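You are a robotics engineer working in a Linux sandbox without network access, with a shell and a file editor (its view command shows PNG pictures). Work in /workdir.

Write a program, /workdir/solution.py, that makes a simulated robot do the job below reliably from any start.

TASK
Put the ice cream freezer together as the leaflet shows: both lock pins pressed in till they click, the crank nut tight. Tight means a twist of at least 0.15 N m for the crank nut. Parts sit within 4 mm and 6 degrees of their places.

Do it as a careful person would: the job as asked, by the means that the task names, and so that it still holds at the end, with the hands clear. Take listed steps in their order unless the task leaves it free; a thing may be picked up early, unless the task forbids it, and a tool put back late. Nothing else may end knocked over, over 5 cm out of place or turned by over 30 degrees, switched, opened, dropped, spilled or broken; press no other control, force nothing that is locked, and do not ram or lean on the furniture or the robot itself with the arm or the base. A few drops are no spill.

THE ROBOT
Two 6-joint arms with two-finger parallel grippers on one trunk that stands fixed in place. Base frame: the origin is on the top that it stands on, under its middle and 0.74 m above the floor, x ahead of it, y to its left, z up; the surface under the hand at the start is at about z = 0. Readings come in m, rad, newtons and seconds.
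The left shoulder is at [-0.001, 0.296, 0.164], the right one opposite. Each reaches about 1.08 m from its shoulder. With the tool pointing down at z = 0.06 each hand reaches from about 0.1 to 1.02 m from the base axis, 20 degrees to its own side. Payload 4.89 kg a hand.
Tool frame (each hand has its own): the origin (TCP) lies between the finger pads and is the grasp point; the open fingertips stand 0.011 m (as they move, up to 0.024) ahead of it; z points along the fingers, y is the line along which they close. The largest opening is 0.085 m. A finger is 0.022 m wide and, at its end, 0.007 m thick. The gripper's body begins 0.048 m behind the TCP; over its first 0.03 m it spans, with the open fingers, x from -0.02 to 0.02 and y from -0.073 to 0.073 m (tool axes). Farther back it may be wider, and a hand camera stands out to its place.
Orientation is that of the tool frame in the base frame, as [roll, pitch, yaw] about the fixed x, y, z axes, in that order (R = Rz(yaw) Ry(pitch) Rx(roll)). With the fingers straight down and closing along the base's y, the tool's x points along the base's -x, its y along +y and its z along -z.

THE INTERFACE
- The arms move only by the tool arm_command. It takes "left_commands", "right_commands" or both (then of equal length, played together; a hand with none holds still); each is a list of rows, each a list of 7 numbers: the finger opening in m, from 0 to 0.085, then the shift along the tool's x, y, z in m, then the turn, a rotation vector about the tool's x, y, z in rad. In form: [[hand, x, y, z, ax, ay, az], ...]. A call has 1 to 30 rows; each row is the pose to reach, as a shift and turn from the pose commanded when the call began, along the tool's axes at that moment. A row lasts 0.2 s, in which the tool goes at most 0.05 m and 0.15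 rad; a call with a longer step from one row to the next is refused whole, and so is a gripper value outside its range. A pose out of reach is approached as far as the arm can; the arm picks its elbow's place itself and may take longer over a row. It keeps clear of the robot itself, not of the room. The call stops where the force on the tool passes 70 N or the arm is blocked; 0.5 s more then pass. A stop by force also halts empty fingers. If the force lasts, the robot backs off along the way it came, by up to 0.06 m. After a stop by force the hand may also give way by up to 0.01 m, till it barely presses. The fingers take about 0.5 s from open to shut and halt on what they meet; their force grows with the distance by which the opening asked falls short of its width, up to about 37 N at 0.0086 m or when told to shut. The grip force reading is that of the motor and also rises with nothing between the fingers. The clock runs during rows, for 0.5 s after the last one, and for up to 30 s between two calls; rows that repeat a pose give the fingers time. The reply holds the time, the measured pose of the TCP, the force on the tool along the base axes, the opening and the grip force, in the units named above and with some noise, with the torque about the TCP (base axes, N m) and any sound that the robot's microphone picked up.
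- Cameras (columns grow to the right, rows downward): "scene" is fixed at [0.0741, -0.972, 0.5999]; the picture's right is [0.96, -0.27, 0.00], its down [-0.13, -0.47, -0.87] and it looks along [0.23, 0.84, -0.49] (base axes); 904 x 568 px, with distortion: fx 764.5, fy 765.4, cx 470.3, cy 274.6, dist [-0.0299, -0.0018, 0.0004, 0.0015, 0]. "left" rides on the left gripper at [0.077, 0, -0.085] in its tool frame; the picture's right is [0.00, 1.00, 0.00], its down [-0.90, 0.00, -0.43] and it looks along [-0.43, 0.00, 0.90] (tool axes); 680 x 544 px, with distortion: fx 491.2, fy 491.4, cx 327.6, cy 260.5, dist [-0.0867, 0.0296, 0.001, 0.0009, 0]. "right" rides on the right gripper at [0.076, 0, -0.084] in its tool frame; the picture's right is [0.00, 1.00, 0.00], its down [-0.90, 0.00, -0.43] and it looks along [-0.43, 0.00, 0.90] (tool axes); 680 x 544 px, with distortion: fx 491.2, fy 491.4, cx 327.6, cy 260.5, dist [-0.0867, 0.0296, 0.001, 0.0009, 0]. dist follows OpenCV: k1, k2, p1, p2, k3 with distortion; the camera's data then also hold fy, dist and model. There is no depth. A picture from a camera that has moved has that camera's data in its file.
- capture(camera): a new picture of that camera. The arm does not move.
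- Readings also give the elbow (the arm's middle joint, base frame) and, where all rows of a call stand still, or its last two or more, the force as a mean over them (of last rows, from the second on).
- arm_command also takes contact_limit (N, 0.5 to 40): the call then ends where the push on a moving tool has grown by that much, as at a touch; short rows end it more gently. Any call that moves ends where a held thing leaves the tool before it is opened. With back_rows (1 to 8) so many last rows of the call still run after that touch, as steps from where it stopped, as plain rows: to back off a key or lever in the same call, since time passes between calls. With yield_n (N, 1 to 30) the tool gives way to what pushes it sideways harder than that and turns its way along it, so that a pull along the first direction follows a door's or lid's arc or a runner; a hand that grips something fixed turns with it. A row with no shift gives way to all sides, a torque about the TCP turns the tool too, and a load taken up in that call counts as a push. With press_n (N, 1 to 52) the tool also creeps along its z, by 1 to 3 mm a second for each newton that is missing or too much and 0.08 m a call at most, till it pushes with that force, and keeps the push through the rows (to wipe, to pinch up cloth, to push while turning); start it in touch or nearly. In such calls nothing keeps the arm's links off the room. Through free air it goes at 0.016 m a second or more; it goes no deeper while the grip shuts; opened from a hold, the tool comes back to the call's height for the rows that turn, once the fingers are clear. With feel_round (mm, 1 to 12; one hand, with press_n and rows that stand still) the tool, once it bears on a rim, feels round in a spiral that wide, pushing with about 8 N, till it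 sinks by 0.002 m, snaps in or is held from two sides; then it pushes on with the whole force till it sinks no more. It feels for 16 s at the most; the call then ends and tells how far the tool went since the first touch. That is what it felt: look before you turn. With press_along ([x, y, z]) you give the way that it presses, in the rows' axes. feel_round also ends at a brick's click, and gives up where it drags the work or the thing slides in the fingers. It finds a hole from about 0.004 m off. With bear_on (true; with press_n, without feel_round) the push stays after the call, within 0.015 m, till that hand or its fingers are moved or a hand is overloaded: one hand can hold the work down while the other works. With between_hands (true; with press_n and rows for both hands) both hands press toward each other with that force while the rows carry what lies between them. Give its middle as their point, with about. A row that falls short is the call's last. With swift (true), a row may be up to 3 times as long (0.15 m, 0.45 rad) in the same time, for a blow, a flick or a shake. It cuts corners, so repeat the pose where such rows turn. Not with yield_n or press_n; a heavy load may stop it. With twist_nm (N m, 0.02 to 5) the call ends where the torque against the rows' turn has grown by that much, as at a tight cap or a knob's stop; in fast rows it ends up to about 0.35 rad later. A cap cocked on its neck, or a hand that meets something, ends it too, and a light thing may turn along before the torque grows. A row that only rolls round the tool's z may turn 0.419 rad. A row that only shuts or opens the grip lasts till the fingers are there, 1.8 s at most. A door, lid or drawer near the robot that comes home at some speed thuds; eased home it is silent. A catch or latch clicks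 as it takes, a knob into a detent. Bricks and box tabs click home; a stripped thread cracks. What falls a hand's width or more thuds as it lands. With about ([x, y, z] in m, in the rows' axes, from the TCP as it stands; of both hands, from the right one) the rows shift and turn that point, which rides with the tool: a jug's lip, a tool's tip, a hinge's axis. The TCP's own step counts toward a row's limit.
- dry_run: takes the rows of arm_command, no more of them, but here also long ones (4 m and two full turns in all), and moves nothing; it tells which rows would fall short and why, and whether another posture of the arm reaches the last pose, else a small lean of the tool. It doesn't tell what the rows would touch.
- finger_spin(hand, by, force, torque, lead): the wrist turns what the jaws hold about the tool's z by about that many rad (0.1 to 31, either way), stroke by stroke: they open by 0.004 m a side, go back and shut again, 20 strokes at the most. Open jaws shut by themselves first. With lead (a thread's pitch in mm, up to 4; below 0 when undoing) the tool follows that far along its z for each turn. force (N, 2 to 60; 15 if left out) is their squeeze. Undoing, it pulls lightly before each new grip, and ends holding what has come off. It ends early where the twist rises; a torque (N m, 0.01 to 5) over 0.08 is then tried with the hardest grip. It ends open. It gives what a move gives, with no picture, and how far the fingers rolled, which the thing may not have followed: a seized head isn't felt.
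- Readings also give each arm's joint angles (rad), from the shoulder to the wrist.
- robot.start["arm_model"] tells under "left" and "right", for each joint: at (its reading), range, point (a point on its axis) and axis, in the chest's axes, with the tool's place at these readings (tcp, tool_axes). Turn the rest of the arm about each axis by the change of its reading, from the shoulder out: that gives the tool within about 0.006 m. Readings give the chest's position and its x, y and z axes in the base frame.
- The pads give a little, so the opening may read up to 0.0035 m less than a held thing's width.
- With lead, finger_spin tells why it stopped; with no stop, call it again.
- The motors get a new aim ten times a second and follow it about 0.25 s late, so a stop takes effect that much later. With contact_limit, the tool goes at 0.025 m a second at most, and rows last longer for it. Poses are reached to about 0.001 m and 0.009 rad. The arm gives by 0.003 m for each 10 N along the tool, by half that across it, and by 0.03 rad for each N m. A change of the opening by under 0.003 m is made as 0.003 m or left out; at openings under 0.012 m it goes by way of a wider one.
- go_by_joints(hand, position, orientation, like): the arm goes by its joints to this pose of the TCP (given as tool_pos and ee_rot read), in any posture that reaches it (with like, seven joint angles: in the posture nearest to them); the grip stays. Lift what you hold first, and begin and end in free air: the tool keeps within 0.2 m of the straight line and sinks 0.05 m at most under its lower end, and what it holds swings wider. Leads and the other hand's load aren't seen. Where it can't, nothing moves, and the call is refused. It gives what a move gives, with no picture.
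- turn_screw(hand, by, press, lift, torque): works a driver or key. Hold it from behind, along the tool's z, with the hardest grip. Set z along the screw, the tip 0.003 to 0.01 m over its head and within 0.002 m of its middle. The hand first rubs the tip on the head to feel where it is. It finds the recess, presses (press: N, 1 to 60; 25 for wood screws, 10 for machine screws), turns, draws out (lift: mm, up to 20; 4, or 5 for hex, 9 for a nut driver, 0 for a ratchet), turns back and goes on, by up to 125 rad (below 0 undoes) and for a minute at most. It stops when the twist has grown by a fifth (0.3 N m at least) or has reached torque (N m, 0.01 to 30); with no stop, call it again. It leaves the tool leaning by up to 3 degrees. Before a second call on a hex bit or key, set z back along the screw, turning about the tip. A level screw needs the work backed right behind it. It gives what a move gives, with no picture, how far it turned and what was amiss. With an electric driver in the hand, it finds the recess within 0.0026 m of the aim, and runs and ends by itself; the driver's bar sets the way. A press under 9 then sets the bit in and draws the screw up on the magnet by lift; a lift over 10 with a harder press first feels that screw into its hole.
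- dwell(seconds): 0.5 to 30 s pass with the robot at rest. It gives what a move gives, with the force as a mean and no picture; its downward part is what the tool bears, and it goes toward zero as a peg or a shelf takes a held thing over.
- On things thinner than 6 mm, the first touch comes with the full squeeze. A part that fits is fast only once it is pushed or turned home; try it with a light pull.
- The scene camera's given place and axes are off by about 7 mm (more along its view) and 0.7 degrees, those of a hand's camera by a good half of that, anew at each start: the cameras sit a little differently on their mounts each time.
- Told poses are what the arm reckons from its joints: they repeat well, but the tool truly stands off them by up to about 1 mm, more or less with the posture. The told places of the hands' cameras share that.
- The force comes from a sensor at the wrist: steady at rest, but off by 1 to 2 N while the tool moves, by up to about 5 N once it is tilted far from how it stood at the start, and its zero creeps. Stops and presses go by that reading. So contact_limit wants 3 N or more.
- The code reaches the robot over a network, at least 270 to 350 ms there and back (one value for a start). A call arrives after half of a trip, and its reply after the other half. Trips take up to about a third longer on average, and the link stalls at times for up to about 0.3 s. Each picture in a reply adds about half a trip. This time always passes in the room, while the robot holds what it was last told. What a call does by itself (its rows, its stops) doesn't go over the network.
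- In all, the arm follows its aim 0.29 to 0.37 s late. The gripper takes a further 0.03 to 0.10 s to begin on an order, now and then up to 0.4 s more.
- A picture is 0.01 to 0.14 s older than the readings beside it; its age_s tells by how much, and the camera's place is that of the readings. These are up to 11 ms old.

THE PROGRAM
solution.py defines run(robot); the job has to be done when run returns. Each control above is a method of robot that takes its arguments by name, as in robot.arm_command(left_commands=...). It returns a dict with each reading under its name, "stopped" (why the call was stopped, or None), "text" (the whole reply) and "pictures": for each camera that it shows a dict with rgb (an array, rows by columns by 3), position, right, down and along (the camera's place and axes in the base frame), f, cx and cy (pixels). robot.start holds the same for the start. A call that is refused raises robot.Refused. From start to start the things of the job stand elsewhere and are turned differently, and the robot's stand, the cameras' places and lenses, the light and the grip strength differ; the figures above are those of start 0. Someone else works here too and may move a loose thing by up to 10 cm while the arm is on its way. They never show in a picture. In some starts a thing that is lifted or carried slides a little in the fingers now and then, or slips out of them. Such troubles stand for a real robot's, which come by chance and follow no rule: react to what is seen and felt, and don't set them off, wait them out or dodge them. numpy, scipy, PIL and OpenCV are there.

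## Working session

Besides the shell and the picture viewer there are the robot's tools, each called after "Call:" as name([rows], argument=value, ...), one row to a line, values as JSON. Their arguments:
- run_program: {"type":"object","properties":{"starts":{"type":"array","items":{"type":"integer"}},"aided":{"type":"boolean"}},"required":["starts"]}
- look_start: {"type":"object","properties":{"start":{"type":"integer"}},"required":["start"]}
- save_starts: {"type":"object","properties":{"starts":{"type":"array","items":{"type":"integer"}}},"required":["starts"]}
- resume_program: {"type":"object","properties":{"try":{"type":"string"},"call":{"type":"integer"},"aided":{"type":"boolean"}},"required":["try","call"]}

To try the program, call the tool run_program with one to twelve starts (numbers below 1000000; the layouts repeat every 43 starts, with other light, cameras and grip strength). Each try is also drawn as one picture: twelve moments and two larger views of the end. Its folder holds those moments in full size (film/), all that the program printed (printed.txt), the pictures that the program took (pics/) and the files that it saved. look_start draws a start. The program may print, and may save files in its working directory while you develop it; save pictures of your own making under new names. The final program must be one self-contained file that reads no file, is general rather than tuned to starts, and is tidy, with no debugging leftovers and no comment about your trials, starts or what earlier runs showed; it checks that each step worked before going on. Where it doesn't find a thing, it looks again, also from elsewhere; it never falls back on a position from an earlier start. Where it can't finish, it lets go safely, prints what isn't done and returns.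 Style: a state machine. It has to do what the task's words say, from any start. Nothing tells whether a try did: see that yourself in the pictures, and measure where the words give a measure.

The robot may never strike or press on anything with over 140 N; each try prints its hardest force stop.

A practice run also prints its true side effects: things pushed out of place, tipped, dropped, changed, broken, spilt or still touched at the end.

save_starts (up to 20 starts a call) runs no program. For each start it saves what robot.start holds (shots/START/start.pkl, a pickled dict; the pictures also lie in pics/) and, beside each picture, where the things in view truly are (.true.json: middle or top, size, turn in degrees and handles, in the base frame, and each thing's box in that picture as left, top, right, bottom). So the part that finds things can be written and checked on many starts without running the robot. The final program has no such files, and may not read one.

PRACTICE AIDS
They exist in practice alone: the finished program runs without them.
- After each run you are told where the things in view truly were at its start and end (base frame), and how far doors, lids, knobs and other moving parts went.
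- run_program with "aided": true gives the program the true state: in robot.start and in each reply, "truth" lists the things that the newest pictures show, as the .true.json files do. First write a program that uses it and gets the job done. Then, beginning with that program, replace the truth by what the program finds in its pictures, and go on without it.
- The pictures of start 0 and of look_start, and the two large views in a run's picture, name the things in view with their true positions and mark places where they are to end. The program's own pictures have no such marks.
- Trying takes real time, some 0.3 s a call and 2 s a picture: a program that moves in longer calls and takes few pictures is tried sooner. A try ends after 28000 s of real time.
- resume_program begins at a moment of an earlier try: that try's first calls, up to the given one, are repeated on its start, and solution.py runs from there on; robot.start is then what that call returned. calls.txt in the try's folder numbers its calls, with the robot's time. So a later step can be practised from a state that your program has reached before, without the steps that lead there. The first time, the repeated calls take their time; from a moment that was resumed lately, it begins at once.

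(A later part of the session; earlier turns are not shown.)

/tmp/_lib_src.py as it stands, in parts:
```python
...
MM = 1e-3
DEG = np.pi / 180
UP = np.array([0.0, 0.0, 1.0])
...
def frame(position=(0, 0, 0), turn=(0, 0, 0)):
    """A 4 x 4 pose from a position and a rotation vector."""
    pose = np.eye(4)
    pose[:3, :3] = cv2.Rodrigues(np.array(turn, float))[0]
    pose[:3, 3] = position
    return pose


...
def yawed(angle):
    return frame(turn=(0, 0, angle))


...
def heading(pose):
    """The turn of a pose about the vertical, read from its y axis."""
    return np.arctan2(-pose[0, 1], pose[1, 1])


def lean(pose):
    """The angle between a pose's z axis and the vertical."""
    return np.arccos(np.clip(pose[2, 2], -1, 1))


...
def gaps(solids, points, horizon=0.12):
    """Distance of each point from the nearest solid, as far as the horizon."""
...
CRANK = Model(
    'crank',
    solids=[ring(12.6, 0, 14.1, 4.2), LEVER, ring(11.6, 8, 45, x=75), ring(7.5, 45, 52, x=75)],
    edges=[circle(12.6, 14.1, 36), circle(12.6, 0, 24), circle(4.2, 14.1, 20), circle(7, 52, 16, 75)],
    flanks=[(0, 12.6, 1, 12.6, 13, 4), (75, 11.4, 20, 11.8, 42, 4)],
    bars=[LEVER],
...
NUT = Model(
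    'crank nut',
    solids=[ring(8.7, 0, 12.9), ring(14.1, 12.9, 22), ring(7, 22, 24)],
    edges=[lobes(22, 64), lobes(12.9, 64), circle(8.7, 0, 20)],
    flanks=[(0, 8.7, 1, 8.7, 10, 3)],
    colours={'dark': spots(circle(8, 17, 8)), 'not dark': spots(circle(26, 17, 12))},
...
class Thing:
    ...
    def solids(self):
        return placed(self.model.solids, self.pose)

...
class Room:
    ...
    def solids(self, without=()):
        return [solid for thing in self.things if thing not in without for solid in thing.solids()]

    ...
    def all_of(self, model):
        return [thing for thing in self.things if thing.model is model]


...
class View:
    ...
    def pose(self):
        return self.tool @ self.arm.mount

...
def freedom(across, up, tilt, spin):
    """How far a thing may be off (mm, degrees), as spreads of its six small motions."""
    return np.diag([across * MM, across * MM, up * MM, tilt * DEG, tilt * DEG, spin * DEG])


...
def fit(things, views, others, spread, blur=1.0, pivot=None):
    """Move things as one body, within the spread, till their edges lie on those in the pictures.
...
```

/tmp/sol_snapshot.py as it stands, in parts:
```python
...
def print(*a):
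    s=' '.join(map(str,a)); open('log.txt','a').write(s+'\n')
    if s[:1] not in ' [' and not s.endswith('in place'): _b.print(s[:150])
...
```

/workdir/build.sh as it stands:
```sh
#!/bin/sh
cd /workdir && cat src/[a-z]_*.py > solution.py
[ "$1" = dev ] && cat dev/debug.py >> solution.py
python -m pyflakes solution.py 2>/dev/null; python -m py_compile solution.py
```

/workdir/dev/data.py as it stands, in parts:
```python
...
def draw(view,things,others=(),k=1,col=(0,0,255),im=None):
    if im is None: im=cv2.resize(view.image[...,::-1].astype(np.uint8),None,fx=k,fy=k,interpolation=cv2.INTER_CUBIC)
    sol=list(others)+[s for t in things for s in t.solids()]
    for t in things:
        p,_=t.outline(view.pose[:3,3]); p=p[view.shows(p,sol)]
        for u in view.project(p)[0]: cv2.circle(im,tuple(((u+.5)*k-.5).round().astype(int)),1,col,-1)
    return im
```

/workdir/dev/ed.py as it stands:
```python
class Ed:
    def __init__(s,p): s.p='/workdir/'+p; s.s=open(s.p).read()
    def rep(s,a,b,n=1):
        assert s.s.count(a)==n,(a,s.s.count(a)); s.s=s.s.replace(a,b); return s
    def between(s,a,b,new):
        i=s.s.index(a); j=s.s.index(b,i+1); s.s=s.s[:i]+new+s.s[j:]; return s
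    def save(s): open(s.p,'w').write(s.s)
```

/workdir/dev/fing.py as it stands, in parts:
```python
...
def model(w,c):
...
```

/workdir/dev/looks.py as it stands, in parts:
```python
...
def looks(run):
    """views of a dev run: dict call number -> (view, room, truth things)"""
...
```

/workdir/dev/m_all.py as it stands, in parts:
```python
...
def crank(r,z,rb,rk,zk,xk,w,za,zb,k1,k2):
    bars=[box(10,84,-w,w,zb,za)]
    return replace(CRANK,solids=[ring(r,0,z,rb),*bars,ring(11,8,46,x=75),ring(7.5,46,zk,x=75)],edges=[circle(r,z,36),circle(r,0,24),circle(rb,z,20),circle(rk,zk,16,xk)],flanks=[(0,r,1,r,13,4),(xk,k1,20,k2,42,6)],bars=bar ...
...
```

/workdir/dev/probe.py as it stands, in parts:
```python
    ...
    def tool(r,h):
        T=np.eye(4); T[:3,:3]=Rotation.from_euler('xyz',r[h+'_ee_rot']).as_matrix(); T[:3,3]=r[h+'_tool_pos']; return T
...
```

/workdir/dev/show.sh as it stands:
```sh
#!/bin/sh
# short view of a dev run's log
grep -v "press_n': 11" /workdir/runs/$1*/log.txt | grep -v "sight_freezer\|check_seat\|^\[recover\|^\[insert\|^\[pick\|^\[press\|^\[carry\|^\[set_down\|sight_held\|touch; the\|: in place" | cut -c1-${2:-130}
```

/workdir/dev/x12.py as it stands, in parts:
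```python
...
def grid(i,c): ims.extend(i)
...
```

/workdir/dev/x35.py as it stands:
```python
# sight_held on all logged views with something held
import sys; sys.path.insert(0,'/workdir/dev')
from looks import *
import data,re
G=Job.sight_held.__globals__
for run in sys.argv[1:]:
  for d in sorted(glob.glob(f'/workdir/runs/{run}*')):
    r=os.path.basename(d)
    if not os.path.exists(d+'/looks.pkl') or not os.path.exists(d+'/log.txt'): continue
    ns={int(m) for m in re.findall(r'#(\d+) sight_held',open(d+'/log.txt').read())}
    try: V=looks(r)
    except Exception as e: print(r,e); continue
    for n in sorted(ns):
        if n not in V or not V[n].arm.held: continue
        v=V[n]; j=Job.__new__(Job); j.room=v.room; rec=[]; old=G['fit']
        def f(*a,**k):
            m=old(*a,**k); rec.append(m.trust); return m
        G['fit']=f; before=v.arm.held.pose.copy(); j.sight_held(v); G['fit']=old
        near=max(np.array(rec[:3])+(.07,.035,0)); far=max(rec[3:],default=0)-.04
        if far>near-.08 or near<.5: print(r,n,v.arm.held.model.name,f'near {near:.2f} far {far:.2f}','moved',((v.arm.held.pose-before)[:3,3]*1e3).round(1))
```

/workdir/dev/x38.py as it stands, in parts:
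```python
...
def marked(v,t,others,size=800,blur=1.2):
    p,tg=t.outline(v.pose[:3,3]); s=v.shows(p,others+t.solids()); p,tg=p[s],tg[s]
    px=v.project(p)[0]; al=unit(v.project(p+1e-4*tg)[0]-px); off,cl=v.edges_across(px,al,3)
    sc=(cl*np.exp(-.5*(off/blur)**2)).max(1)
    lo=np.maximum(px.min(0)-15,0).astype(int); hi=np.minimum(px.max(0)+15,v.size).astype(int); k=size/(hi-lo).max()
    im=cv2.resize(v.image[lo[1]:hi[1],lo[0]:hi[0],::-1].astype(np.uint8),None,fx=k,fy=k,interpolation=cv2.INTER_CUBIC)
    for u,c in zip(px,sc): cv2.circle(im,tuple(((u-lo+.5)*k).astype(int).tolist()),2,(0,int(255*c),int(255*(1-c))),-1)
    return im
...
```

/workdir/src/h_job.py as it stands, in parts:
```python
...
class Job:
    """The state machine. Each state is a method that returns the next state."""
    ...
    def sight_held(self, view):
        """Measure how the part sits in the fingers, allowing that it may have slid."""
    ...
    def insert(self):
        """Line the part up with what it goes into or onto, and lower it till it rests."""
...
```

```bash
cd /workdir && grep -n -B5 -A14 "#174 sight_held" runs/042_start10/log.txt | cut -c1-200
```

```text
40-[insert #131-151 t244 cpu1] 
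41-[choose #151-151 t244 cpu1] bridge r 45>45 c2.0 at [ 0.185 -0.358  0.   ]
42-   #158 confirm idge:(-0.5,-0.5,-0.2) t0.0/0 y-0.5 0.82/144
43-   #162 confirm idge:(-0.2,-0.3,-0.5) t0.0/0 y-0.5 0.79/123
44-[pick #151-173 t278 cpu0] 
45:   #174 sight_held idge:(-0.7,-1.5,-4.1) t0.4/17 y2.4 0.40/100 0.50/100 0.51/100 d[-3.4 -0.2  5. ] r[ 2.7  0.4 -2.9]
46-[carry #173-174 t278 cpu0] bridge r 45>44 c2.0 at [ 0.184 -0.359  0.069]
47-   #177 sight_freezer tub:(0.7,-0.7,-0.4) t0.0/0 y0.6 0.83/243
48-   #180 sight_held idge:(-0.2,-0.4,-3.6) t11.7/17 y-1.1 0.50/100 0.54/100 0.59/106 d[-1.6 -0.1 -3.3] r[ -1.9 -11.9   2.3]
49-   #180 sight_freezer tub:(0.6,-0.6,-0.1) t0.0/0 y0.5 0.76/381
50-   #190 r {'contact_limit': 6} z204.1 F[-0.8, 2.8, -5.3] Tz0.35 w0.05  row 6 (right hand): touch; the comma
51-   #194 check_seat idge:(-1.2,-0.6,0.9) t0.1/0 y0.6 z176.9 0.73/111
52-bridge: in place
53-[insert #174-194 t308 cpu1] 
54-[choose #194-194 t308 cpu3] lock pin r 45>-45 c2.3 at [ 0.219 -0.162  0.01 ]
55-   #199 confirm  pin:(-0.3,0.1,0.1) t90.0/90 0.64/122
56-   #203 confirm  pin:(-0.4,0.2,-0.5) t90.0/90 0.61/110
57-[pick #194-214 t343 cpu1] 
58-   #215 sight_held  pin:(0.4,0.1,0.4) t90.7/90 0.59/114 0.59/114 0.59/114 0.57/114 d[ 0.5 -0.1 -0.2] r[-0.   0.7  0. ]
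59-[carry #214-215 t343 cpu0] lock pin r 45>-46 c2.3 at [ 0.219 -0.162  0.086]
```

```bash
cd /workdir && export OMP_NUM_THREADS=1 && cat > /tmp/e.py <<'E'
import sys; sys.path.insert(0,'/workdir/dev')
from ed import Ed
e=Ed('src/h_job.py')
e.between("        own_turn = np.r_[np.cross(arm.held.position - pivot","        trust, pose = max(tries",'''        guesses = [(0, 0, 0.6, 1, 0.07), (0, 0, 2, 4, 0.035), (0, 0, 6, 12, 0)]
        guesses += [(sunk, 0, 3, 4, -0.03) for sunk in range(12, 70, 7)]
        guesses += [(3, swung * way, 4, 5, -0.03) for swung in (10, 20, 32) for way in (1, -1)]
        tries = []
        for sunk, swung, slide, turn, bonus in guesses:
            slip = frame(pivot - UP * sunk * MM, arm.tool[:3, 1] * swung * DEG) @ frame(-pivot)
            trial = Thing(arm.held.model, slip @ arm.held.pose)
            if sunk < 5 or gaps(trial.solids(), pivot[None])[0] < 0.01:
                axis = trial.pose[:3, 2] * turn * DEG * bool(trial.model.period)
                spread = axes @ np.diag([slide * MM, 0.25 * MM, slide * MM, 0.5 * DEG, turn * DEG, 0.3 * DEG])
                spread = np.c_[spread, np.r_[np.cross(trial.position - pivot, axis), axis]]
                match = fit([trial], [view], self.room.solids([arm.held]), spread, 1.3, pivot)
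                tries.append((match.trust + bonus, trial.pose))
''').save()
E
python3 /tmp/e.py; ./build.sh dev; grep -n -A26 "def sight_held" src/h_job.py; cat > dev/x42.py <<'E'
import sys; sys.path.insert(0,'/workdir/dev')
from x38 import *
V=looks(sys.argv[1]); ims=[]; G=Job.sight_held.__globals__
for n in map(int,sys.argv[2:]):
    v=V[n]; j=Job.__new__(Job); j.room=v.room; rec=[]; old=G['fit']
    def f(*a,**k):
        m=old(*a,**k); rec.append((round(m.trust,2),round(lean(a[0][0].pose)/DEG))); return m
    G['fit']=f; j.sight_held(v); G['fit']=old; t=v.arm.held; print(n,[(float(a),b) for a,b in rec]); v.load=[]
    ims.append(marked(v,t,v.room.solids([t])))
H=max(i.shape[0] for i in ims); W=max(i.shape[1] for i in ims)
grid([np.pad(i,((0,H-i.shape[0]),(0,W-i.shape[1]),(0,0))) for i in ims],2)
E
python3 dev/x42.py 042_start10 174 180
```

```text
167:    def sight_held(self, view):
168-        """Measure how the part sits in the fingers, allowing that it may have slid."""
169-        arm, view = view.arm, copy.copy(view)
170-        view.load = []
171-        pivot = mapped(arm.tool, (0, 0, fingertip(arm.width) - 0.008))
172-        axes = np.kron(np.eye(2), arm.tool[:3, :3])
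173-        guesses = [(0, 0, 0.6, 1, 0.07), (0, 0, 2, 4, 0.035), (0, 0, 6, 12, 0)]
174-        guesses += [(sunk, 0, 3, 4, -0.03) for sunk in range(12, 70, 7)]
175-        guesses += [(3, swung * way, 4, 5, -0.03) for swung in (10, 20, 32) for way in (1, -1)]
176-        tries = []
177-        for sunk, swung, slide, turn, bonus in guesses:
178-            slip = frame(pivot - UP * sunk * MM, arm.tool[:3, 1] * swung * DEG) @ frame(-pivot)
179-            trial = Thing(arm.held.model, slip @ arm.held.pose)
180-            if sunk < 5 or gaps(trial.solids(), pivot[None])[0] < 0.01:
181-                axis = trial.pose[:3, 2] * turn * DEG * bool(trial.model.period)
182-                spread = axes @ np.diag([slide * MM, 0.25 * MM, slide * MM, 0.5 * DEG, turn * DEG, 0.3 * DEG])
183-                spread = np.c_[spread, np.r_[np.cross(trial.position - pivot, axis), axis]]
184-                match = fit([trial], [view], self.room.solids([arm.held]), spread, 1.3, pivot)
185-                tries.append((match.trust + bonus, trial.pose))
186-        trust, pose = max(tries, key=lambda entry: entry[0])
187-        if trust > 0.42:
188-            arm.held.pose = pose
189-            arm.take(arm.held)
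190-
191-    # ----------------------------------------------------------------- choosing
192-
193-    def targets(self):
174 [(0.39, 1), (0.47, 0), (0.47, 1), (0.4, 8), (0.75, 16), (0.41, 19), (0.75, 16), (0.41, 30), (0.75, 16)]
180 [(0.47, 1), (0.5, 4), (0.55, 12), (0.45, 14), (0.75, 16), (0.43, 21), (0.75, 16), (0.42, 21), (0.75, 16)]
```

View /workdir/dev/v.png

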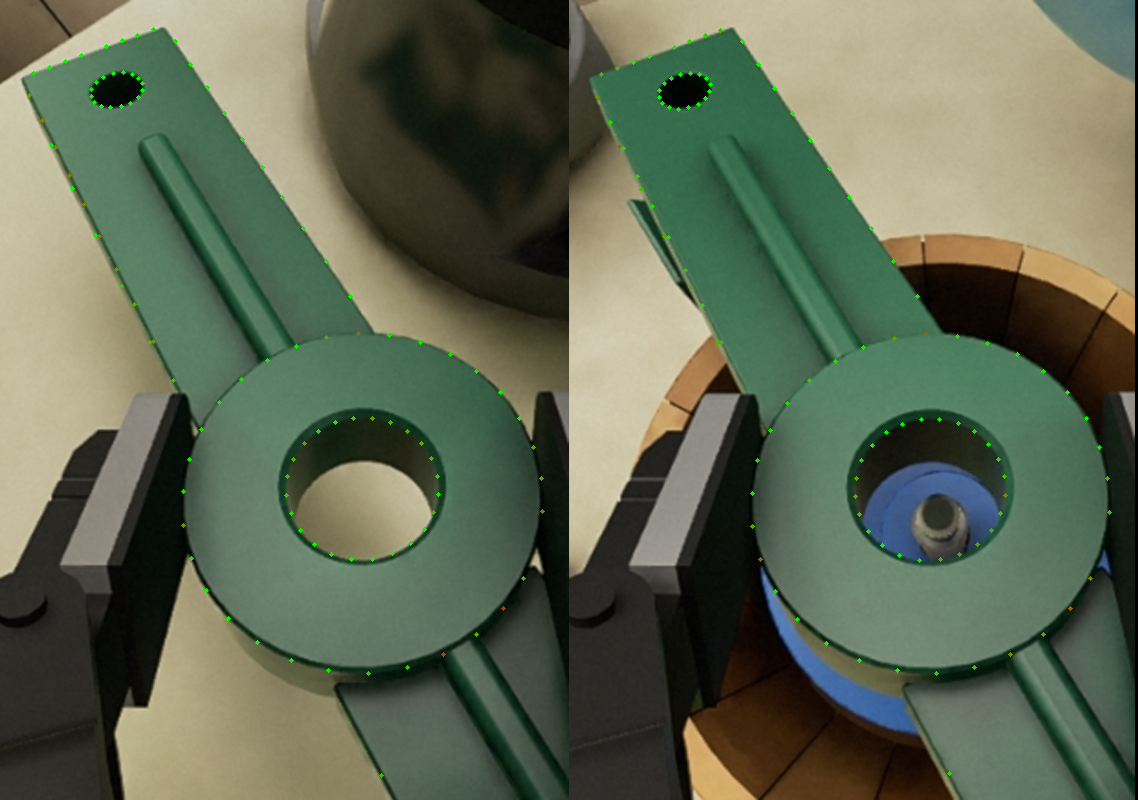

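```bash
cd /workdir && export OMP_NUM_THREADS=1 && sed -i 's/        if far>near-.08 or near<.5: print/        if far>near-.04 or near<.5: print/; s/default=0)-.04/default=0)-.03/' dev/x35.py && (python3 dev/x35.py 041 > /tmp/a.txt 2>&1 & python3 dev/x35.py 042 > /tmp/b.txt 2>&1; wait); cat /tmp/a.txt /tmp/b.txt
```

```text
041_start22 80 dasher near 0.33 far 0.60 moved [ -3.9  -0.7 -49.8]
041_start22 86 dasher near 0.44 far 0.68 moved [ -2.7   2.5 -50.5]
041_start22 96 dasher near 0.41 far 0.67 moved [ -3.8   1.2 -49.4]
041_start22 107 dasher near 0.41 far 0.67 moved [ -1.4  -0.  -48.9]
041_start22 142 dasher near 0.30 far 0.65 moved [ -3.   -2.  -49.1]
041_start22 145 dasher near 0.32 far 0.58 moved [  4.2  -1.2 -53.7]
041_start22 172 dasher near 0.30 far 0.31 moved [0. 0. 0.]
041_start22 175 dasher near 0.31 far 0.60 moved [ 27.4   4.6 -53.2]
041_start22 202 dasher near 0.39 far 0.67 moved [ 26.7   4.2 -44.1]
041_start22 205 dasher near 0.35 far 0.58 moved [ 25.7   3.5 -43.9]
041_start22 232 dasher near 0.34 far 0.66 moved [ 22.3   3.1 -44.3]
041_start22 235 dasher near 0.33 far 0.59 moved [ 22.5   2.8 -44.5]
041_start22 262 dasher near 0.33 far 0.66 moved [ 19.5   2.  -44.8]
041_start22 265 dasher near 0.33 far 0.58 moved [ 18.7   1.8 -47.8]
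042_start10 174 bridge near 0.50 far 0.72 moved [ 2.3  3.  -2.2]
042_start10 180 bridge near 0.55 far 0.72 moved [ 4.5 -1.3  3.1]
042_start5 408 lock pin near 0.50 far 0.41 moved [-0.3 -0.1  0.7]
```

Call:
run_program(starts=[22,11,12,13,14,15,16,18], aided=true)

```text
start 22: the program ran to its end; ended at 1040 s after 630 calls; force stops 0; side effects: none; picture: runs/043_start22/film.png
truly, at the start (base frame, m): freezer tub middle [0.228, 0.005, 0.094], turned -71.0 degrees; cream can middle [0.45, 0.121, 0.064], turned 70.0 degrees; dasher middle [0.469, 0.302, 0.104], turned 44.0 degrees; can lid middle [0.215, 0.236, 0.015], turned -159.0 degrees; freezer bridge middle [0.54, -0.377, 0.009], turned 9.0 degrees; bearing bush middle [0.229, -0.335, 0.013], turned -58.0 degrees; freezer crank middle [0.342, -0.5, 0.026], turned 26.0 degrees; lock pin middle [0.503, -0.231, 0.011], turned 141.0 degrees; lock pin middle [0.477, -0.104, 0.011], turned -75.0 degrees; crank nut middle [0.342, -0.206, 0.012], turned -135.0 degrees; leaflet middle [0.658, 0.036, 0.133], turned -89.0 degrees
truly, at the end (base frame, m): freezer tub middle [0.228, 0.005, 0.094], turned -71.0 degrees; cream can middle [0.229, 0.004, 0.08], turned 36.0 degrees; can lid middle [0.229, 0.005, 0.15], turned 169.0 degrees; freezer bridge middle [0.229, 0.004, 0.185], turned 108.0 degrees; freezer crank middle [0.209, -0.026, 0.231], turned -125.0 degrees; lock pin middle [0.26, -0.09, 0.186], turned -111.0 degrees; lock pin middle [0.197, 0.1, 0.186], turned -91.0 degrees; crank nut middle [0.23, 0.004, 0.231], turned -87.0 degrees
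INSERT: the dasher slipped out of the fingers
crank nut: tightened with 0.30 N m
The freezer is put together.

start 11: the program ran to its end; ended at 1100 s after 664 calls; force stops 0; side effects: none; picture: runs/043_start11/film.png
truly, at the start (base frame, m): freezer tub middle [0.358, -0.064, 0.094], turned -89.0 degrees; cream can middle [0.37, 0.174, 0.064], turned -105.0 degrees; dasher middle [0.449, 0.361, 0.104], turned -139.0 degrees; can lid middle [0.2, 0.156, 0.015], turned -170.0 degrees; freezer bridge middle [0.506, -0.232, 0.009], turned -89.0 degrees; bearing bush middle [0.402, -0.486, 0.012], turned -124.0 degrees; lock pin middle [0.298, -0.238, 0.011], turned 97.0 degrees; lock pin middle [0.233, -0.392, 0.011], turned 62.0 degrees; crank nut middle [0.436, -0.249, 0.012], turned -163.0 degrees; leaflet middle [0.686, 0.005, 0.133], turned -92.0 degrees
truly, at the end (base frame, m): freezer tub middle [0.358, -0.064, 0.094], turned -89.0 degrees; cream can middle [0.358, -0.064, 0.08], turned -135.0 degrees; can lid middle [0.359, -0.063, 0.15], turned 179.0 degrees; freezer bridge middle [0.359, -0.063, 0.185], turned -89.0 degrees; bearing bush middle [0.359, -0.063, 0.192], turned -58.0 degrees; freezer crank middle [0.33, -0.085, 0.231], turned -143.0 degrees; lock pin middle [0.357, 0.036, 0.186], turned 150.0 degrees; lock pin middle [0.359, -0.164, 0.186], turned -37.0 degrees; crank nut middle [0.36, -0.063, 0.231], turned -172.0 degrees
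PICK: the fingers do not hold the lock pin
INSERT: the lock pin slipped out of the fingers
crank nut: tightened with 0.30 N m
The freezer is put together.

start 12: the program ran to its end; ended at 991 s after 594 calls; force stops 0; side effects: none; picture: runs/043_start12/film.png
truly, at the start (base frame, m): freezer tub middle [0.188, 0.045, 0.094], turned 79.0 degrees; cream can middle [0.38, 0.11, 0.064], turned -149.0 degrees; dasher middle [0.233, 0.368, 0.104], turned -99.0 degrees; can lid middle [0.375, 0.263, 0.015], turned -95.0 degrees; freezer bridge middle [0.498, -0.171, 0.009], turned -86.0 degrees; bearing bush middle [0.378, -0.247, 0.012], turned -16.0 degrees; freezer crank middle [0.179, -0.327, 0.026], turned -76.0 degrees; lock pin middle [0.332, -0.41, 0.011], turned -111.0 degrees; lock pin middle [0.353, -0.001, 0.011], turned -174.0 degrees; crank nut middle [0.313, -0.152, 0.012], turned -55.0 degrees; leaflet middle [0.657, 0.017, 0.133], turned -91.0 degrees; pin holder middle [0.422, -0.209, 0.015], turned -87.0 degrees
truly, at the end (base frame, m): freezer tub middle [0.188, 0.045, 0.094], turned 79.0 degrees; cream can middle [0.189, 0.046, 0.08], turned -173.0 degrees; dasher middle [0.19, 0.047, 0.124], turned -62.0 degrees; can lid middle [0.19, 0.047, 0.15], turned -142.0 degrees; freezer bridge middle [0.189, 0.046, 0.185], turned 79.0 degrees; bearing bush middle [0.189, 0.047, 0.192], turned 44.0 degrees; freezer crank middle [0.222, 0.064, 0.231], turned 27.0 degrees; lock pin middle [0.207, 0.144, 0.186], turned -100.0 degrees; lock pin middle [0.17, -0.053, 0.186], turned -142.0 degrees; crank nut middle [0.19, 0.047, 0.231], turned 133.0 degrees
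crank nut: tightened with 0.32 N m
The freezer is put together.

start 13: the program ran to its end; ended at 1030 s after 628 calls; force stops 0; side effects: none; picture: runs/043_start13/film.png
truly, at the start (base frame, m): freezer tub middle [0.288, 0.09, 0.094], turned -32.0 degrees; cream can middle [0.434, 0.322, 0.064], turned -14.0 degrees; dasher middle [0.257, 0.403, 0.104], turned -30.0 degrees; can lid middle [0.437, 0.473, 0.015], turned -125.0 degrees; freezer bridge middle [0.457, -0.216, 0.009], turned -79.0 degrees; bearing bush middle [0.168, -0.318, 0.012], turned -1.0 degrees; freezer crank middle [0.112, -0.103, 0.026], turned 150.0 degrees; lock pin middle [0.485, 0.12, 0.011], turned -40.0 degrees; lock pin middle [0.37, -0.357, 0.011], turned -68.0 degrees; crank nut middle [0.105, -0.197, 0.012], turned 170.0 degrees; leaflet middle [0.627, 0.114, 0.133], turned -90.0 degrees
truly, at the end (base frame, m): freezer tub middle [0.288, 0.09, 0.094], turned -32.0 degrees; cream can middle [0.288, 0.089, 0.08], turned -65.0 degrees; can lid middle [0.288, 0.089, 0.15], turned 162.0 degrees; freezer bridge middle [0.289, 0.089, 0.185], turned -32.0 degrees; bearing bush middle [0.289, 0.09, 0.192], turned 147.0 degrees; freezer crank middle [0.292, 0.053, 0.231], turned -85.0 degrees; lock pin middle [0.373, 0.036, 0.186], turned 173.0 degrees; lock pin middle [0.203, 0.143, 0.186], turned -131.0 degrees; crank nut middle [0.288, 0.089, 0.231], turned -179.0 degrees
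crank nut: tightened with 0.32 N m
The freezer is put together.

start 14: the program ran to its end; ended at 944 s after 592 calls; force stops 0; side effects: none; picture: runs/043_start14/film.png
truly, at the start (base frame, m): freezer tub middle [0.318, 0.009, 0.094], turned -97.0 degrees; cream can middle [0.248, 0.393, 0.064], turned -100.0 degrees; dasher middle [0.258, 0.245, 0.104], turned -83.0 degrees; can lid middle [0.055, 0.15, 0.015], turned 165.0 degrees; freezer bridge middle [0.489, -0.316, 0.009], turned -127.0 degrees; freezer crank middle [0.139, -0.173, 0.026], turned 30.0 degrees; lock pin middle [0.216, -0.392, 0.011], turned 123.0 degrees; lock pin middle [0.359, -0.218, 0.011], turned -166.0 degrees; crank nut middle [0.156, -0.001, 0.012], turned 142.0 degrees; leaflet middle [0.56, 0.058, 0.133], turned -89.0 degrees; pin holder middle [0.275, -0.23, 0.015], turned -90.0 degrees
truly, at the end (base frame, m): freezer tub middle [0.318, 0.009, 0.094], turned -97.0 degrees; cream can middle [0.318, 0.009, 0.08], turned 141.0 degrees; can lid middle [0.318, 0.008, 0.15], turned -173.0 degrees; freezer bridge middle [0.318, 0.008, 0.185], turned -96.0 degrees; bearing bush middle [0.318, 0.008, 0.192], turned -132.0 degrees; freezer crank middle [0.286, -0.01, 0.231], turned -151.0 degrees; lock pin middle [0.306, -0.09, 0.186], turned -138.0 degrees; lock pin middle [0.33, 0.109, 0.186], turned -136.0 degrees; crank nut middle [0.318, 0.008, 0.231], turned 110.0 degrees
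crank nut: tightened with 0.37 N m
The freezer is put together.

start 15: the program ran to its end; ended at 1110 s after 674 calls; force stops 0; side effects: none; picture: runs/043_start15/film.png
truly, at the start (base frame, m): freezer tub middle [0.418, 0.055, 0.094], turned -172.0 degrees; cream can middle [0.165, 0.036, 0.064], turned 108.0 degrees; dasher middle [0.497, 0.313, 0.104], turned 148.0 degrees; can lid middle [0.148, 0.263, 0.015], turned -56.0 degrees; freezer bridge middle [0.509, -0.197, 0.009], turned -98.0 degrees; bearing bush middle [0.323, -0.3, 0.012], turned -76.0 degrees; freezer crank middle [0.258, -0.012, 0.026], turned -84.0 degrees; lock pin middle [0.213, -0.207, 0.011], turned 100.0 degrees; lock pin middle [0.302, -0.233, 0.011], turned 148.0 degrees; crank nut middle [0.455, -0.354, 0.012], turned -46.0 degrees; pin holder middle [0.375, -0.23, 0.015], turned -90.0 degrees; leaflet middle [0.667, 0.052, 0.133], turned -89.0 degrees
truly, at the end (base frame, m): freezer tub middle [0.418, 0.055, 0.094], turned -172.0 degrees; cream can middle [0.418, 0.054, 0.08], turned 136.0 degrees; can lid middle [0.418, 0.055, 0.15], turned -110.0 degrees; freezer bridge middle [0.418, 0.054, 0.185], turned -172.0 degrees; bearing bush middle [0.418, 0.055, 0.192], turned -28.0 degrees; freezer crank middle [0.445, 0.03, 0.231], turned -44.0 degrees; lock pin middle [0.319, 0.041, 0.186], turned -106.0 degrees; lock pin middle [0.517, 0.069, 0.186], turned -178.0 degrees; crank nut middle [0.418, 0.055, 0.231], turned -28.0 degrees
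PICK: the fingers do not hold the crank nut
crank nut: tightened with 0.30 N m
The freezer is put together.

start 16: the program ran to its end; ended at 1029 s after 595 calls; force stops 0; side effects: none; picture: runs/043_start16/film.png
truly, at the start (base frame, m): freezer tub middle [0.373, -0.006, 0.094], turned -90.0 degrees; cream can middle [0.487, 0.297, 0.064], turned -15.0 degrees; dasher middle [0.542, 0.441, 0.104], turned -91.0 degrees; can lid middle [0.219, 0.222, 0.015], turned -149.0 degrees; freezer bridge middle [0.493, -0.272, 0.009], turned 100.0 degrees; bearing bush middle [0.28, -0.431, 0.012], turned 148.0 degrees; freezer crank middle [0.175, 0.059, 0.026], turned 14.0 degrees; lock pin middle [0.239, -0.248, 0.011], turned -134.0 degrees; lock pin middle [0.512, 0.105, 0.011], turned -62.0 degrees; crank nut middle [0.213, -0.446, 0.012], turned -21.0 degrees; leaflet middle [0.683, 0.076, 0.133], turned -87.0 degrees; pin holder middle [0.375, -0.23, 0.015], turned -90.0 degrees
truly, at the end (base frame, m): freezer tub middle [0.372, -0.006, 0.094], turned -89.0 degrees; cream can middle [0.373, -0.007, 0.08], turned -63.0 degrees; can lid middle [0.373, -0.008, 0.15], turned 162.0 degrees; freezer bridge middle [0.373, -0.007, 0.185], turned -89.0 degrees; bearing bush middle [0.373, -0.007, 0.192], turned 180.0 degrees; freezer crank middle [0.345, -0.031, 0.231], turned -141.0 degrees; lock pin middle [0.374, -0.106, 0.186], turned -29.0 degrees; lock pin middle [0.37, 0.094, 0.186], turned 150.0 degrees; crank nut middle [0.373, -0.008, 0.231], turned -3.0 degrees
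crank nut: tightened with 0.35 N m
The freezer is put together.

start 18: the program ran to its end; ended at 1394 s after 810 calls; force stops 0; side effects: none; picture: runs/043_start18/film.png
truly, at the start (base frame, m): freezer tub middle [0.235, -0.011, 0.094], turned 113.0 degrees; cream can middle [0.434, 0.119, 0.064], turned 95.0 degrees; dasher middle [0.414, 0.351, 0.104], turned -165.0 degrees; freezer bridge middle [0.548, -0.386, 0.009], turned 169.0 degrees; bearing bush middle [0.413, -0.282, 0.012], turned -158.0 degrees; freezer crank middle [0.231, -0.221, 0.026], turned -180.0 degrees; lock pin middle [0.413, -0.082, 0.011], turned -36.0 degrees; lock pin middle [0.246, -0.379, 0.011], turned -48.0 degrees; crank nut middle [0.231, -0.277, 0.012], turned -130.0 degrees; pin holder middle [0.367, -0.332, 0.015], turned -92.0 degrees; leaflet middle [0.64, -0.019, 0.133], turned -92.0 degrees
truly, at the end (base frame, m): freezer tub middle [0.235, -0.011, 0.094], turned 113.0 degrees; cream can middle [0.235, -0.012, 0.08], turned 65.0 degrees; can lid middle [0.236, -0.011, 0.15], turned -7.0 degrees; freezer bridge middle [0.236, -0.011, 0.185], turned -67.0 degrees; bearing bush middle [0.236, -0.011, 0.192], turned -105.0 degrees; freezer crank middle [0.218, -0.043, 0.231], turned -119.0 degrees; lock pin middle [0.196, 0.081, 0.186], turned -81.0 degrees; lock pin middle [0.273, -0.103, 0.186], turned 163.0 degrees; crank nut middle [0.236, -0.011, 0.231], turned -149.0 degrees
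INSERT: the dasher slipped out of the fingers
PICK: the dasher slipped out of the fingers
PICK: the crank slipped out of the fingers
crank nut: tightened with 0.31 N m
The freezer is put together.
```

```bash
cd /workdir && cat > dev/margins.py <<'E'
import re,glob,sys,numpy as np,collections
S=collections.defaultdict(list)
for run in sys.argv[1:]:
  for f in sorted(glob.glob(f'/workdir/runs/{run}*/log.txt')):
    r=f.split('/')[3]
    for l in open(f):
        m=re.match(r' +#(\d+) (confirm|sight_held|check_seat|sight_freezer|sight_crank) +(\w+):(\(([^)]*)\))?',l)
        if not m: continue
        ms=[(float(a),int(b)) for a,b in re.findall(r' (\d\.\d\d)/(\d+)',l)]
        tr=[.3+(a-.3)*b/(b+20) for a,b in ms] or [0]; t=max(tr) if m[2]=='sight_held' else min(tr)
        e=np.linalg.norm(np.array(m[5].split(','),float)) if m[5] else np.nan
        S[m[2],m[3]].append((t,e,r,m[1]))
for k,v in sorted(S.items()):
    lo=sorted(v)[:2]; hi=max(v,key=lambda x:np.nan_to_num(x[1]))
    print(k,len(v),'trust',np.round(np.median([x[0] for x in v]),2),[(round(x[0],2),x[2][:3]+x[2][9:],x[3]) for x in lo],'err',round(hi[1],1),hi[2],hi[3])
E
python3 dev/margins.py 042 043; grep -h "sticks\|feel_round\|dry" runs/043*/log.txt | cut -c1-160; sh dev/show.sh 043_start18 | sed -n 5,45p
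```

```text
('check_seat', 'bush') 13 trust 0.67 [(0.63, '04312', '332'), (0.64, '0421', '449')] err 1.4 042_start1 449
('check_seat', 'can') 14 trust 0.8 [(0.77, '04322', '67'), (0.78, '04222', '64')] err 1.4 043_start15 67
('check_seat', 'idge') 13 trust 0.67 [(0.62, '04316', '202'), (0.63, '04314', '188')] err 1.6 042_start10 194
('check_seat', 'lid') 13 trust 0.71 [(0.68, '04311', '139'), (0.68, '04316', '154')] err 1.2 043_start16 154
('check_seat', 'pin') 26 trust 0.58 [(0.48, '0421', '393'), (0.51, '04316', '293')] err 2.1 043_start18 384
('check_seat', 'rank') 13 trust 0.56 [(0.47, '0421', '506'), (0.49, '04316', '407')] err 6.5 043_start15 450
('check_seat', 'sher') 13 trust 0.66 [(0.58, '04311', '98'), (0.59, '04316', '111')] err 1.0 042_start5 257
('confirm', 'bush') 29 trust 0.7 [(0.56, '04322', '353'), (0.64, '0421', '411')] err 2.0 043_start14 301
('confirm', 'can') 34 trust 0.73 [(0.63, '04316', '33'), (0.65, '04322', '33')] err 1.4 043_start15 29
('confirm', 'idge') 26 trust 0.76 [(0.65, '0421', '202'), (0.66, '04316', '165')] err 1.7 043_start14 151
('confirm', 'lid') 28 trust 0.76 [(0.71, '04322', '163'), (0.74, '04311', '107')] err 1.5 043_start12 110
('confirm', 'nut') 37 trust 0.8 [(0.73, '04316', '446'), (0.74, '04314', '402')] err 1.8 042_start8 466
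('confirm', 'pin') 90 trust 0.56 [(0.47, '04314', '193'), (0.47, '0421', '273')] err 1.9 042_start5 392
('confirm', 'rank') 28 trust 0.7 [(0.64, '04314', '353'), (0.65, '04312', '350')] err 2.6 043_start15 416
('confirm', 'sher') 49 trust 0.62 [(0.4, '04222', '336'), (0.4, '04222', '118')] err 3.5 042_start22 332
('sight_crank', 'rank') 32 trust 0.66 [(0.6, '04314', '441'), (0.62, '04313', '608')] err 70.6 043_start12 425
('sight_freezer', 'tub') 237 trust 0.66 [(0.3, '0428', '440'), (0.3, '04318', '612')] err 2.1 043_start16 390
('sight_held', 'bush') 28 trust 0.74 [(0.6, '04322', '365'), (0.61, '04322', '370')] err 1.7 043_start14 311
('sight_held', 'can') 29 trust 0.68 [(0.57, '04316', '45'), (0.6, '0425', '180')] err 1.3 043_start13 44
('sight_held', 'idge') 26 trust 0.66 [(0.47, '04210', '174'), (0.54, '04210', '180')] err 4.4 042_start10 174
('sight_held', 'lid') 26 trust 0.64 [(0.58, '04316', '132'), (0.59, '04322', '175')] err 1.0 042_start8 135
('sight_held', 'nut') 32 trust 0.67 [(0.59, '04316', '464'), (0.59, '0427', '401')] err 1.8 042_start5 617
('sight_held', 'pin') 73 trust 0.56 [(0.44, '0425', '408'), (0.5, '0421', '293')] err 2.8 043_start14 267
('sight_held', 'rank') 26 trust 0.68 [(0.61, '0425', '566'), (0.62, '04316', '385')] err 5.6 043_start15 436
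('sight_held', 'sher') 31 trust 0.71 [(0.63, '04316', '92'), (0.65, '04313', '88')] err 1.3 042_start7 84
   #198 r {'press_n': 9, 'feel_round': 4} z198.0 F[0.1, -0.2, -2.3] Tz0.04 w0.0499  row 2 (right hand): it sank and bears again, or is held from two sides; the 
[choose #65-65 t116 cpu0] dasher l 0>0 c0.1 at [0.414 0.351 0.   ]
   #68 confirm sher:(0.5,0.5,0.0) t0.0/0 y0.2 0.73/154
   #72 confirm sher:(0.4,-0.0,-0.1) t0.0/0 y0.1 0.71/159
   #85 l {} z323.7 F[-1.2, 0.0, -0.3] Tz0.02 w0.0 thud row 9 (left hand): the held thing left the tool; the commanded pose is now 
INSERT: the dasher slipped out of the fingers
[survey #89-114 t197 cpu23] 
[choose #114-114 t197 cpu1] dasher l* 60>-41 c1.8 at [0.407 0.127 0.042]
   #117 confirm sher:(-0.5,0.2,0.1) t100.8/101 y-9.6 0.77/104
   #123 confirm sher:(-0.2,-0.3,-0.3) t100.8/101 y1.5 0.77/125
   #134 l {} z76.3 F[0.8, 3.1, -3.3] Tz0.03 w0.0  row 7 (left hand): the held thing left the tool; the commanded pose is now the m
PICK: the dasher slipped out of the fingers
[survey #138-163 t304 cpu25] 
[choose #163-163 t304 cpu1] dasher l* 60>-41 c2.2 at [0.407 0.126 0.042]
   #166 confirm sher:(0.8,0.4,0.0) t100.5/101 y-12.7 0.78/106
   #172 confirm sher:(0.2,-0.3,-0.5) t100.9/101 y1.6 0.76/130
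   #195 confirm sher:(0.2,0.3,0.4) t0.0/0 y0.1 0.78/144
[choose #195-195 t380 cpu0] dasher l 0>0 c0.2 at [0.43  0.139 0.   ]
   #200 confirm sher:(0.1,0.4,-0.2) t0.0/0 y-0.7 0.73/154
   #204 confirm sher:(-0.0,0.1,-0.0) t0.0/0 y0.2 0.76/172
[choose #234-234 t440 cpu2] lid l 30>30 c1.6 at [0.243 0.214 0.001]
   #239 confirm lid:(0.4,-0.4,-0.3) t0.0/0 0.89/103
   #243 confirm lid:(0.0,-0.2,-0.5) t0.0/0 0.85/109
[choose #276-276 t500 cpu0] bridge r 0>0 c0.9 at [ 0.549 -0.386 -0.001]
   #283 confirm idge:(1.0,-0.6,-0.4) t0.0/0 y-0.4 0.87/144
   #287 confirm idge:(0.0,-0.6,-0.2) t0.0/0 y-0.4 0.87/114
[choose #318-318 t565 cpu5] lock pin r* 0>0 c2.7 at [ 0.411 -0.079  0.011]
   #323 confirm  pin:(-0.2,1.3,-0.0) t90.0/90 0.60/120
   #327 confirm  pin:(-0.3,0.4,-0.2) t90.0/90 0.75/108
   #349 confirm  pin:(0.5,-0.3,0.3) t90.0/90 0.74/106
[choose #349-349 t615 cpu2] lock pin r 45>-45 c2.3 at [ 0.436 -0.13   0.011]
   #352 confirm  pin:(1.0,-0.1,-0.1) t90.0/90 0.71/120
   #356 confirm  pin:(0.9,-0.2,-0.3) t90.0/90 0.72/110
   #396 r {'press_n': 28} z232.1 F[-3.3, -5.2, 27.4] Tz0.0 w0.0 snap 
[choose #399-399 t690 cpu3] lock pin r* 60>60 c4.9 at [ 0.245 -0.376  0.01 ]
   #402 confirm  pin:(0.0,0.1,0.3) t90.0/90 0.66/111
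   #406 confirm  pin:(-0.1,-0.1,0.5) t90.0/90 0.78/106
   #429 confirm  pin:(-0.1,0.3,0.1) t90.0/90 0.84/107
[choose #429-429 t741 cpu1] lock pin l 45>-45 c2.3 at [ 0.425 -0.13   0.011]
   #436 confirm  pin:(-0.3,0.0,0.5) t90.0/90 0.65/124
   #440 confirm  pin:(-0.1,0.6,-0.6) t90.0/90 0.57/110
   #482 l {'press_n': 28} z232.0 F[-4.2, 5.0, 26.5] Tz0.04 w0.0 snap 
```

```bash
cd /workdir && grep -n -B8 -A6 "#425 sight_crank" runs/043_start12/log.txt | cut -c1-200; grep -h "sight_crank" runs/043_start12/log.txt; grep -B8 -A3 "#450 check_seat" runs/043_start15/log.txt | cut -c1-220; grep -h -B2 -A4 "#198 r" runs/043*/log.txt | cut -c1-200
```

```text
122-[carry #399-400 t625 cpu0] crank nut r 0>0 c0.6 at [ 0.313 -0.152  0.074]
123-   #403 sight_freezer tub:(0.7,0.2,-0.6) t0.0/0 y0.3 sher:(0.4,-0.4,-0.4) t0.3/0 y-1.6 0.60/411 0.73/32
124-   #406 sight_held  nut:(0.7,-0.0,-1.2) t0.1/0 0.76/103 0.76/103 0.76/103 0.76/103 0.40/104 0.76/103 0.76/103 0.76/103 0.60/92 0.66/106 0.61/92 d[ 0.  -0.  -0.1] r[ 0.  -0.2 -0.3]
125-   #406 sight_freezer tub:(0.8,0.1,-0.3) t0.0/0 y0.3 sher:(0.6,-0.4,-0.3) t0.3/0 y-1.6 0.56/822 0.71/58
126-   #416 r {'contact_limit': 6} z254.1 F[0.2, -0.5, 0.7] Tz0.02 w0.0297  row 6 (right hand): touch; the comma
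127-[insert #400-416 t647 cpu1] 
128-   #417 r {'press_n': 11, 'twist_nm': 0.16} z253.3 F[-1.6, 3.4, 8.6] Tz0.05 w0.0297  
129-[start_nut #416-422 t657 cpu0] 
130:   #425 sight_crank rank:(42.9,56.1,-0.0) t3.0/4 y-138.3  nut:(0.1,-0.5,0.2) t0.3/0 z226.2 0.74/96
131-[brace #422-437 t685 cpu1] 
132-   #451 r {'press_n': 11, 'twist_nm': 0.16} z248.1 F[-2.2, -1.5, 10.8] Tz0.04 w0.0293  
133-   #457 r {'press_n': 11, 'twist_nm': 0.16} z247.7 F[-1.4, -1.8, 12.2] Tz0.05 w0.0293  
134-   #461 r {'press_n': 11, 'twist_nm': 0.16} z247.8 F[-1.9, -1.8, 12.5] Tz0.04 w0.0293  
135-   #466 r {'press_n': 11, 'twist_nm': 0.16} z247.2 F[-1.4, 0.6, 9.8] Tz0.04 w0.0293  
136-   #471 r {'press_n': 11, 'twist_nm': 0.16} z247.7 F[-0.9, -2.1, 12.7] Tz0.05 w0.0293  
   #425 sight_crank rank:(42.9,56.1,-0.0) t3.0/4 y-138.3  nut:(0.1,-0.5,0.2) t0.3/0 z226.2 0.74/96
   #540 sight_crank rank:(1.3,-0.1,-0.4) t0.9/0 y0.7  nut:(0.6,0.2,1.4) t0.3/0 z220.4 0.74/96
   #559 sight_crank rank:(-28.3,20.5,-0.8) t2.5/0 y60.5  nut:(0.2,0.1,1.3) t0.3/0 z220.3 0.76/96
   #577 sight_crank rank:(1.2,-0.4,0.3) t0.3/0 y0.0  nut:(0.3,-0.1,1.3) t0.3/0 z220.3 0.80/96
   #410 confirm rank:(0.0,-1.1,0.3) t0.0/0 y-0.2 0.75/95
   #416 confirm rank:(1.6,-2.0,-0.6) t0.0/0 y-0.3 0.85/93
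[pick #403-427 t662 cpu0] 
   #428 sight_held rank:(-4.6,-2.9,-0.4) t0.7/0 y-10.0 0.79/78 0.85/79 0.86/78 0.82/81 0.86/78 0.48/83 0.30/81 0.41/72 0.33/78 d[-3.3  0.   1.6] r[0.6 0.4 0.6]
[carry #427-428 t662 cpu2] crank l -30>-30 c3.0 at [0.259 0.021 0.073]
   #433 sight_freezer tub:(-0.2,-0.5,0.2) t0.0/0 y-0.4 sher:(-0.1,-0.1,0.4) t0.1/0 y-0.5 0.66/333 0.77/46
   #436 sight_held rank:(-2.0,-5.2,0.1) t0.3/0 y-9.6 0.84/78 0.84/78 0.84/78 0.83/79 0.83/79 0.59/88 0.83/79 0.59/86 0.37/78 d[-0.1  0.   0.1] r[-0.1 -0.1 -0.1]
   #436 sight_freezer tub:(-0.2,-0.4,0.8) t0.0/0 y-0.4 sher:(-0.0,-0.1,1.0) t0.2/0 y-0.5 0.71/634 0.79/87
   #450 check_seat rank:(-3.9,-4.9,1.6) t0.2/4 y-9.1 z204.5 0.54/79
crank: in place
[insert #428-450 t695 cpu2] 
[choose #450-450 t695 cpu0] crank nut r 0>0 c0.7 at [ 0.456 -0.352 -0.002]
   #187 sight_freezer tub:(1.2,0.4,0.4) t0.0/0 y0.2 0.61/299
   #197 r {'contact_limit': 6} z201.7 F[-0.1, 0.0, -4.4] Tz0.01 w0.0499  row 6 (right hand): touch; the comma
   #198 r {'press_n': 9, 'feel_round': 4} z198.0 F[0.1, -0.2, -2.3] Tz0.04 w0.0499  row 2 (right hand): it sank and bears again, or is held from two sides; the commande
   #202 check_seat idge:(-0.5,-0.2,-1.0) t0.4/0 y0.7 z175.0 0.68/102
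bridge: in place
[insert #177-202 t339 cpu1] 
[choose #202-202 t339 cpu2] lock pin l 45>-45 c2.0 at [0.512 0.108 0.012]
```

```bash
cd /workdir && export OMP_NUM_THREADS=1 && cat > dev/x43.py <<'E'
import sys; sys.path.insert(0,'/workdir/dev')
from looks import *
V=looks(sys.argv[1]); ims=[]
for n in map(int,sys.argv[2:]):
    v=V[n]; R=v.room; crank=R.all_of(CRANK)[0]; nut=R.all_of(NUT)[0]; others=R.solids([crank,nut]); tr=[t for t in v.truth if t.model is CRANK][0]
    tries=[Thing(CRANK,frame(crank.position)@yawed(t*DEG)) for t in range(0,360,10)]
    ms=[fit([t],[v],others+nut.solids(),freedom(.5,1,2,4)) for t in tries]
    print(n,'true',round(heading(tr.pose)/DEG),[(round(heading(t.pose)/DEG),round(float(m.share),2),m.count,round(m.merit)) for m,t in sorted(zip(ms,tries),key=lambda e:-e[0].merit)[:8]])
    ims.append(draw(v,[max(zip(ms,tries),key=lambda e:e[0].merit)[1]]))
grid(ims,2)
E
python3 dev/x43.py 043_start12 425 540 559 577
```

```text
425 true -148 [(74, 0.46, 35, 6), (-147, 0.62, 11, 3), (-148, 0.57, 10, 3), (74, 0.38, 35, 3), (-148, 0.56, 10, 3), (86, 0.36, 34, 2), (-95, 0.35, 34, 2), (-95, 0.33, 35, 1)]
540 true 104 [(105, 0.69, 34, 13), (104, 0.69, 34, 13), (75, 0.45, 35, 5), (82, 0.41, 35, 4), (-89, 0.46, 16, 2), (-94, 0.36, 20, 1), (86, 0.33, 34, 1), (-108, 0.3, 34, 0)]
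559 true 26 [(87, 0.42, 34, 4), (27, 0.68, 9, 3), (27, 0.63, 9, 3), (27, 0.62, 9, 3), (75, 0.37, 34, 2), (-97, 0.34, 34, 1), (-87, 0.35, 28, 1), (75, 0.33, 35, 1)]
577 true -33 [(-33, 0.82, 18, 9), (-33, 0.81, 18, 9), (-33, 0.81, 18, 9), (-96, 0.43, 35, 5), (87, 0.37, 34, 2), (-96, 0.34, 34, 1), (86, 0.31, 35, 0), (-109, 0.3, 34, 0)]
```

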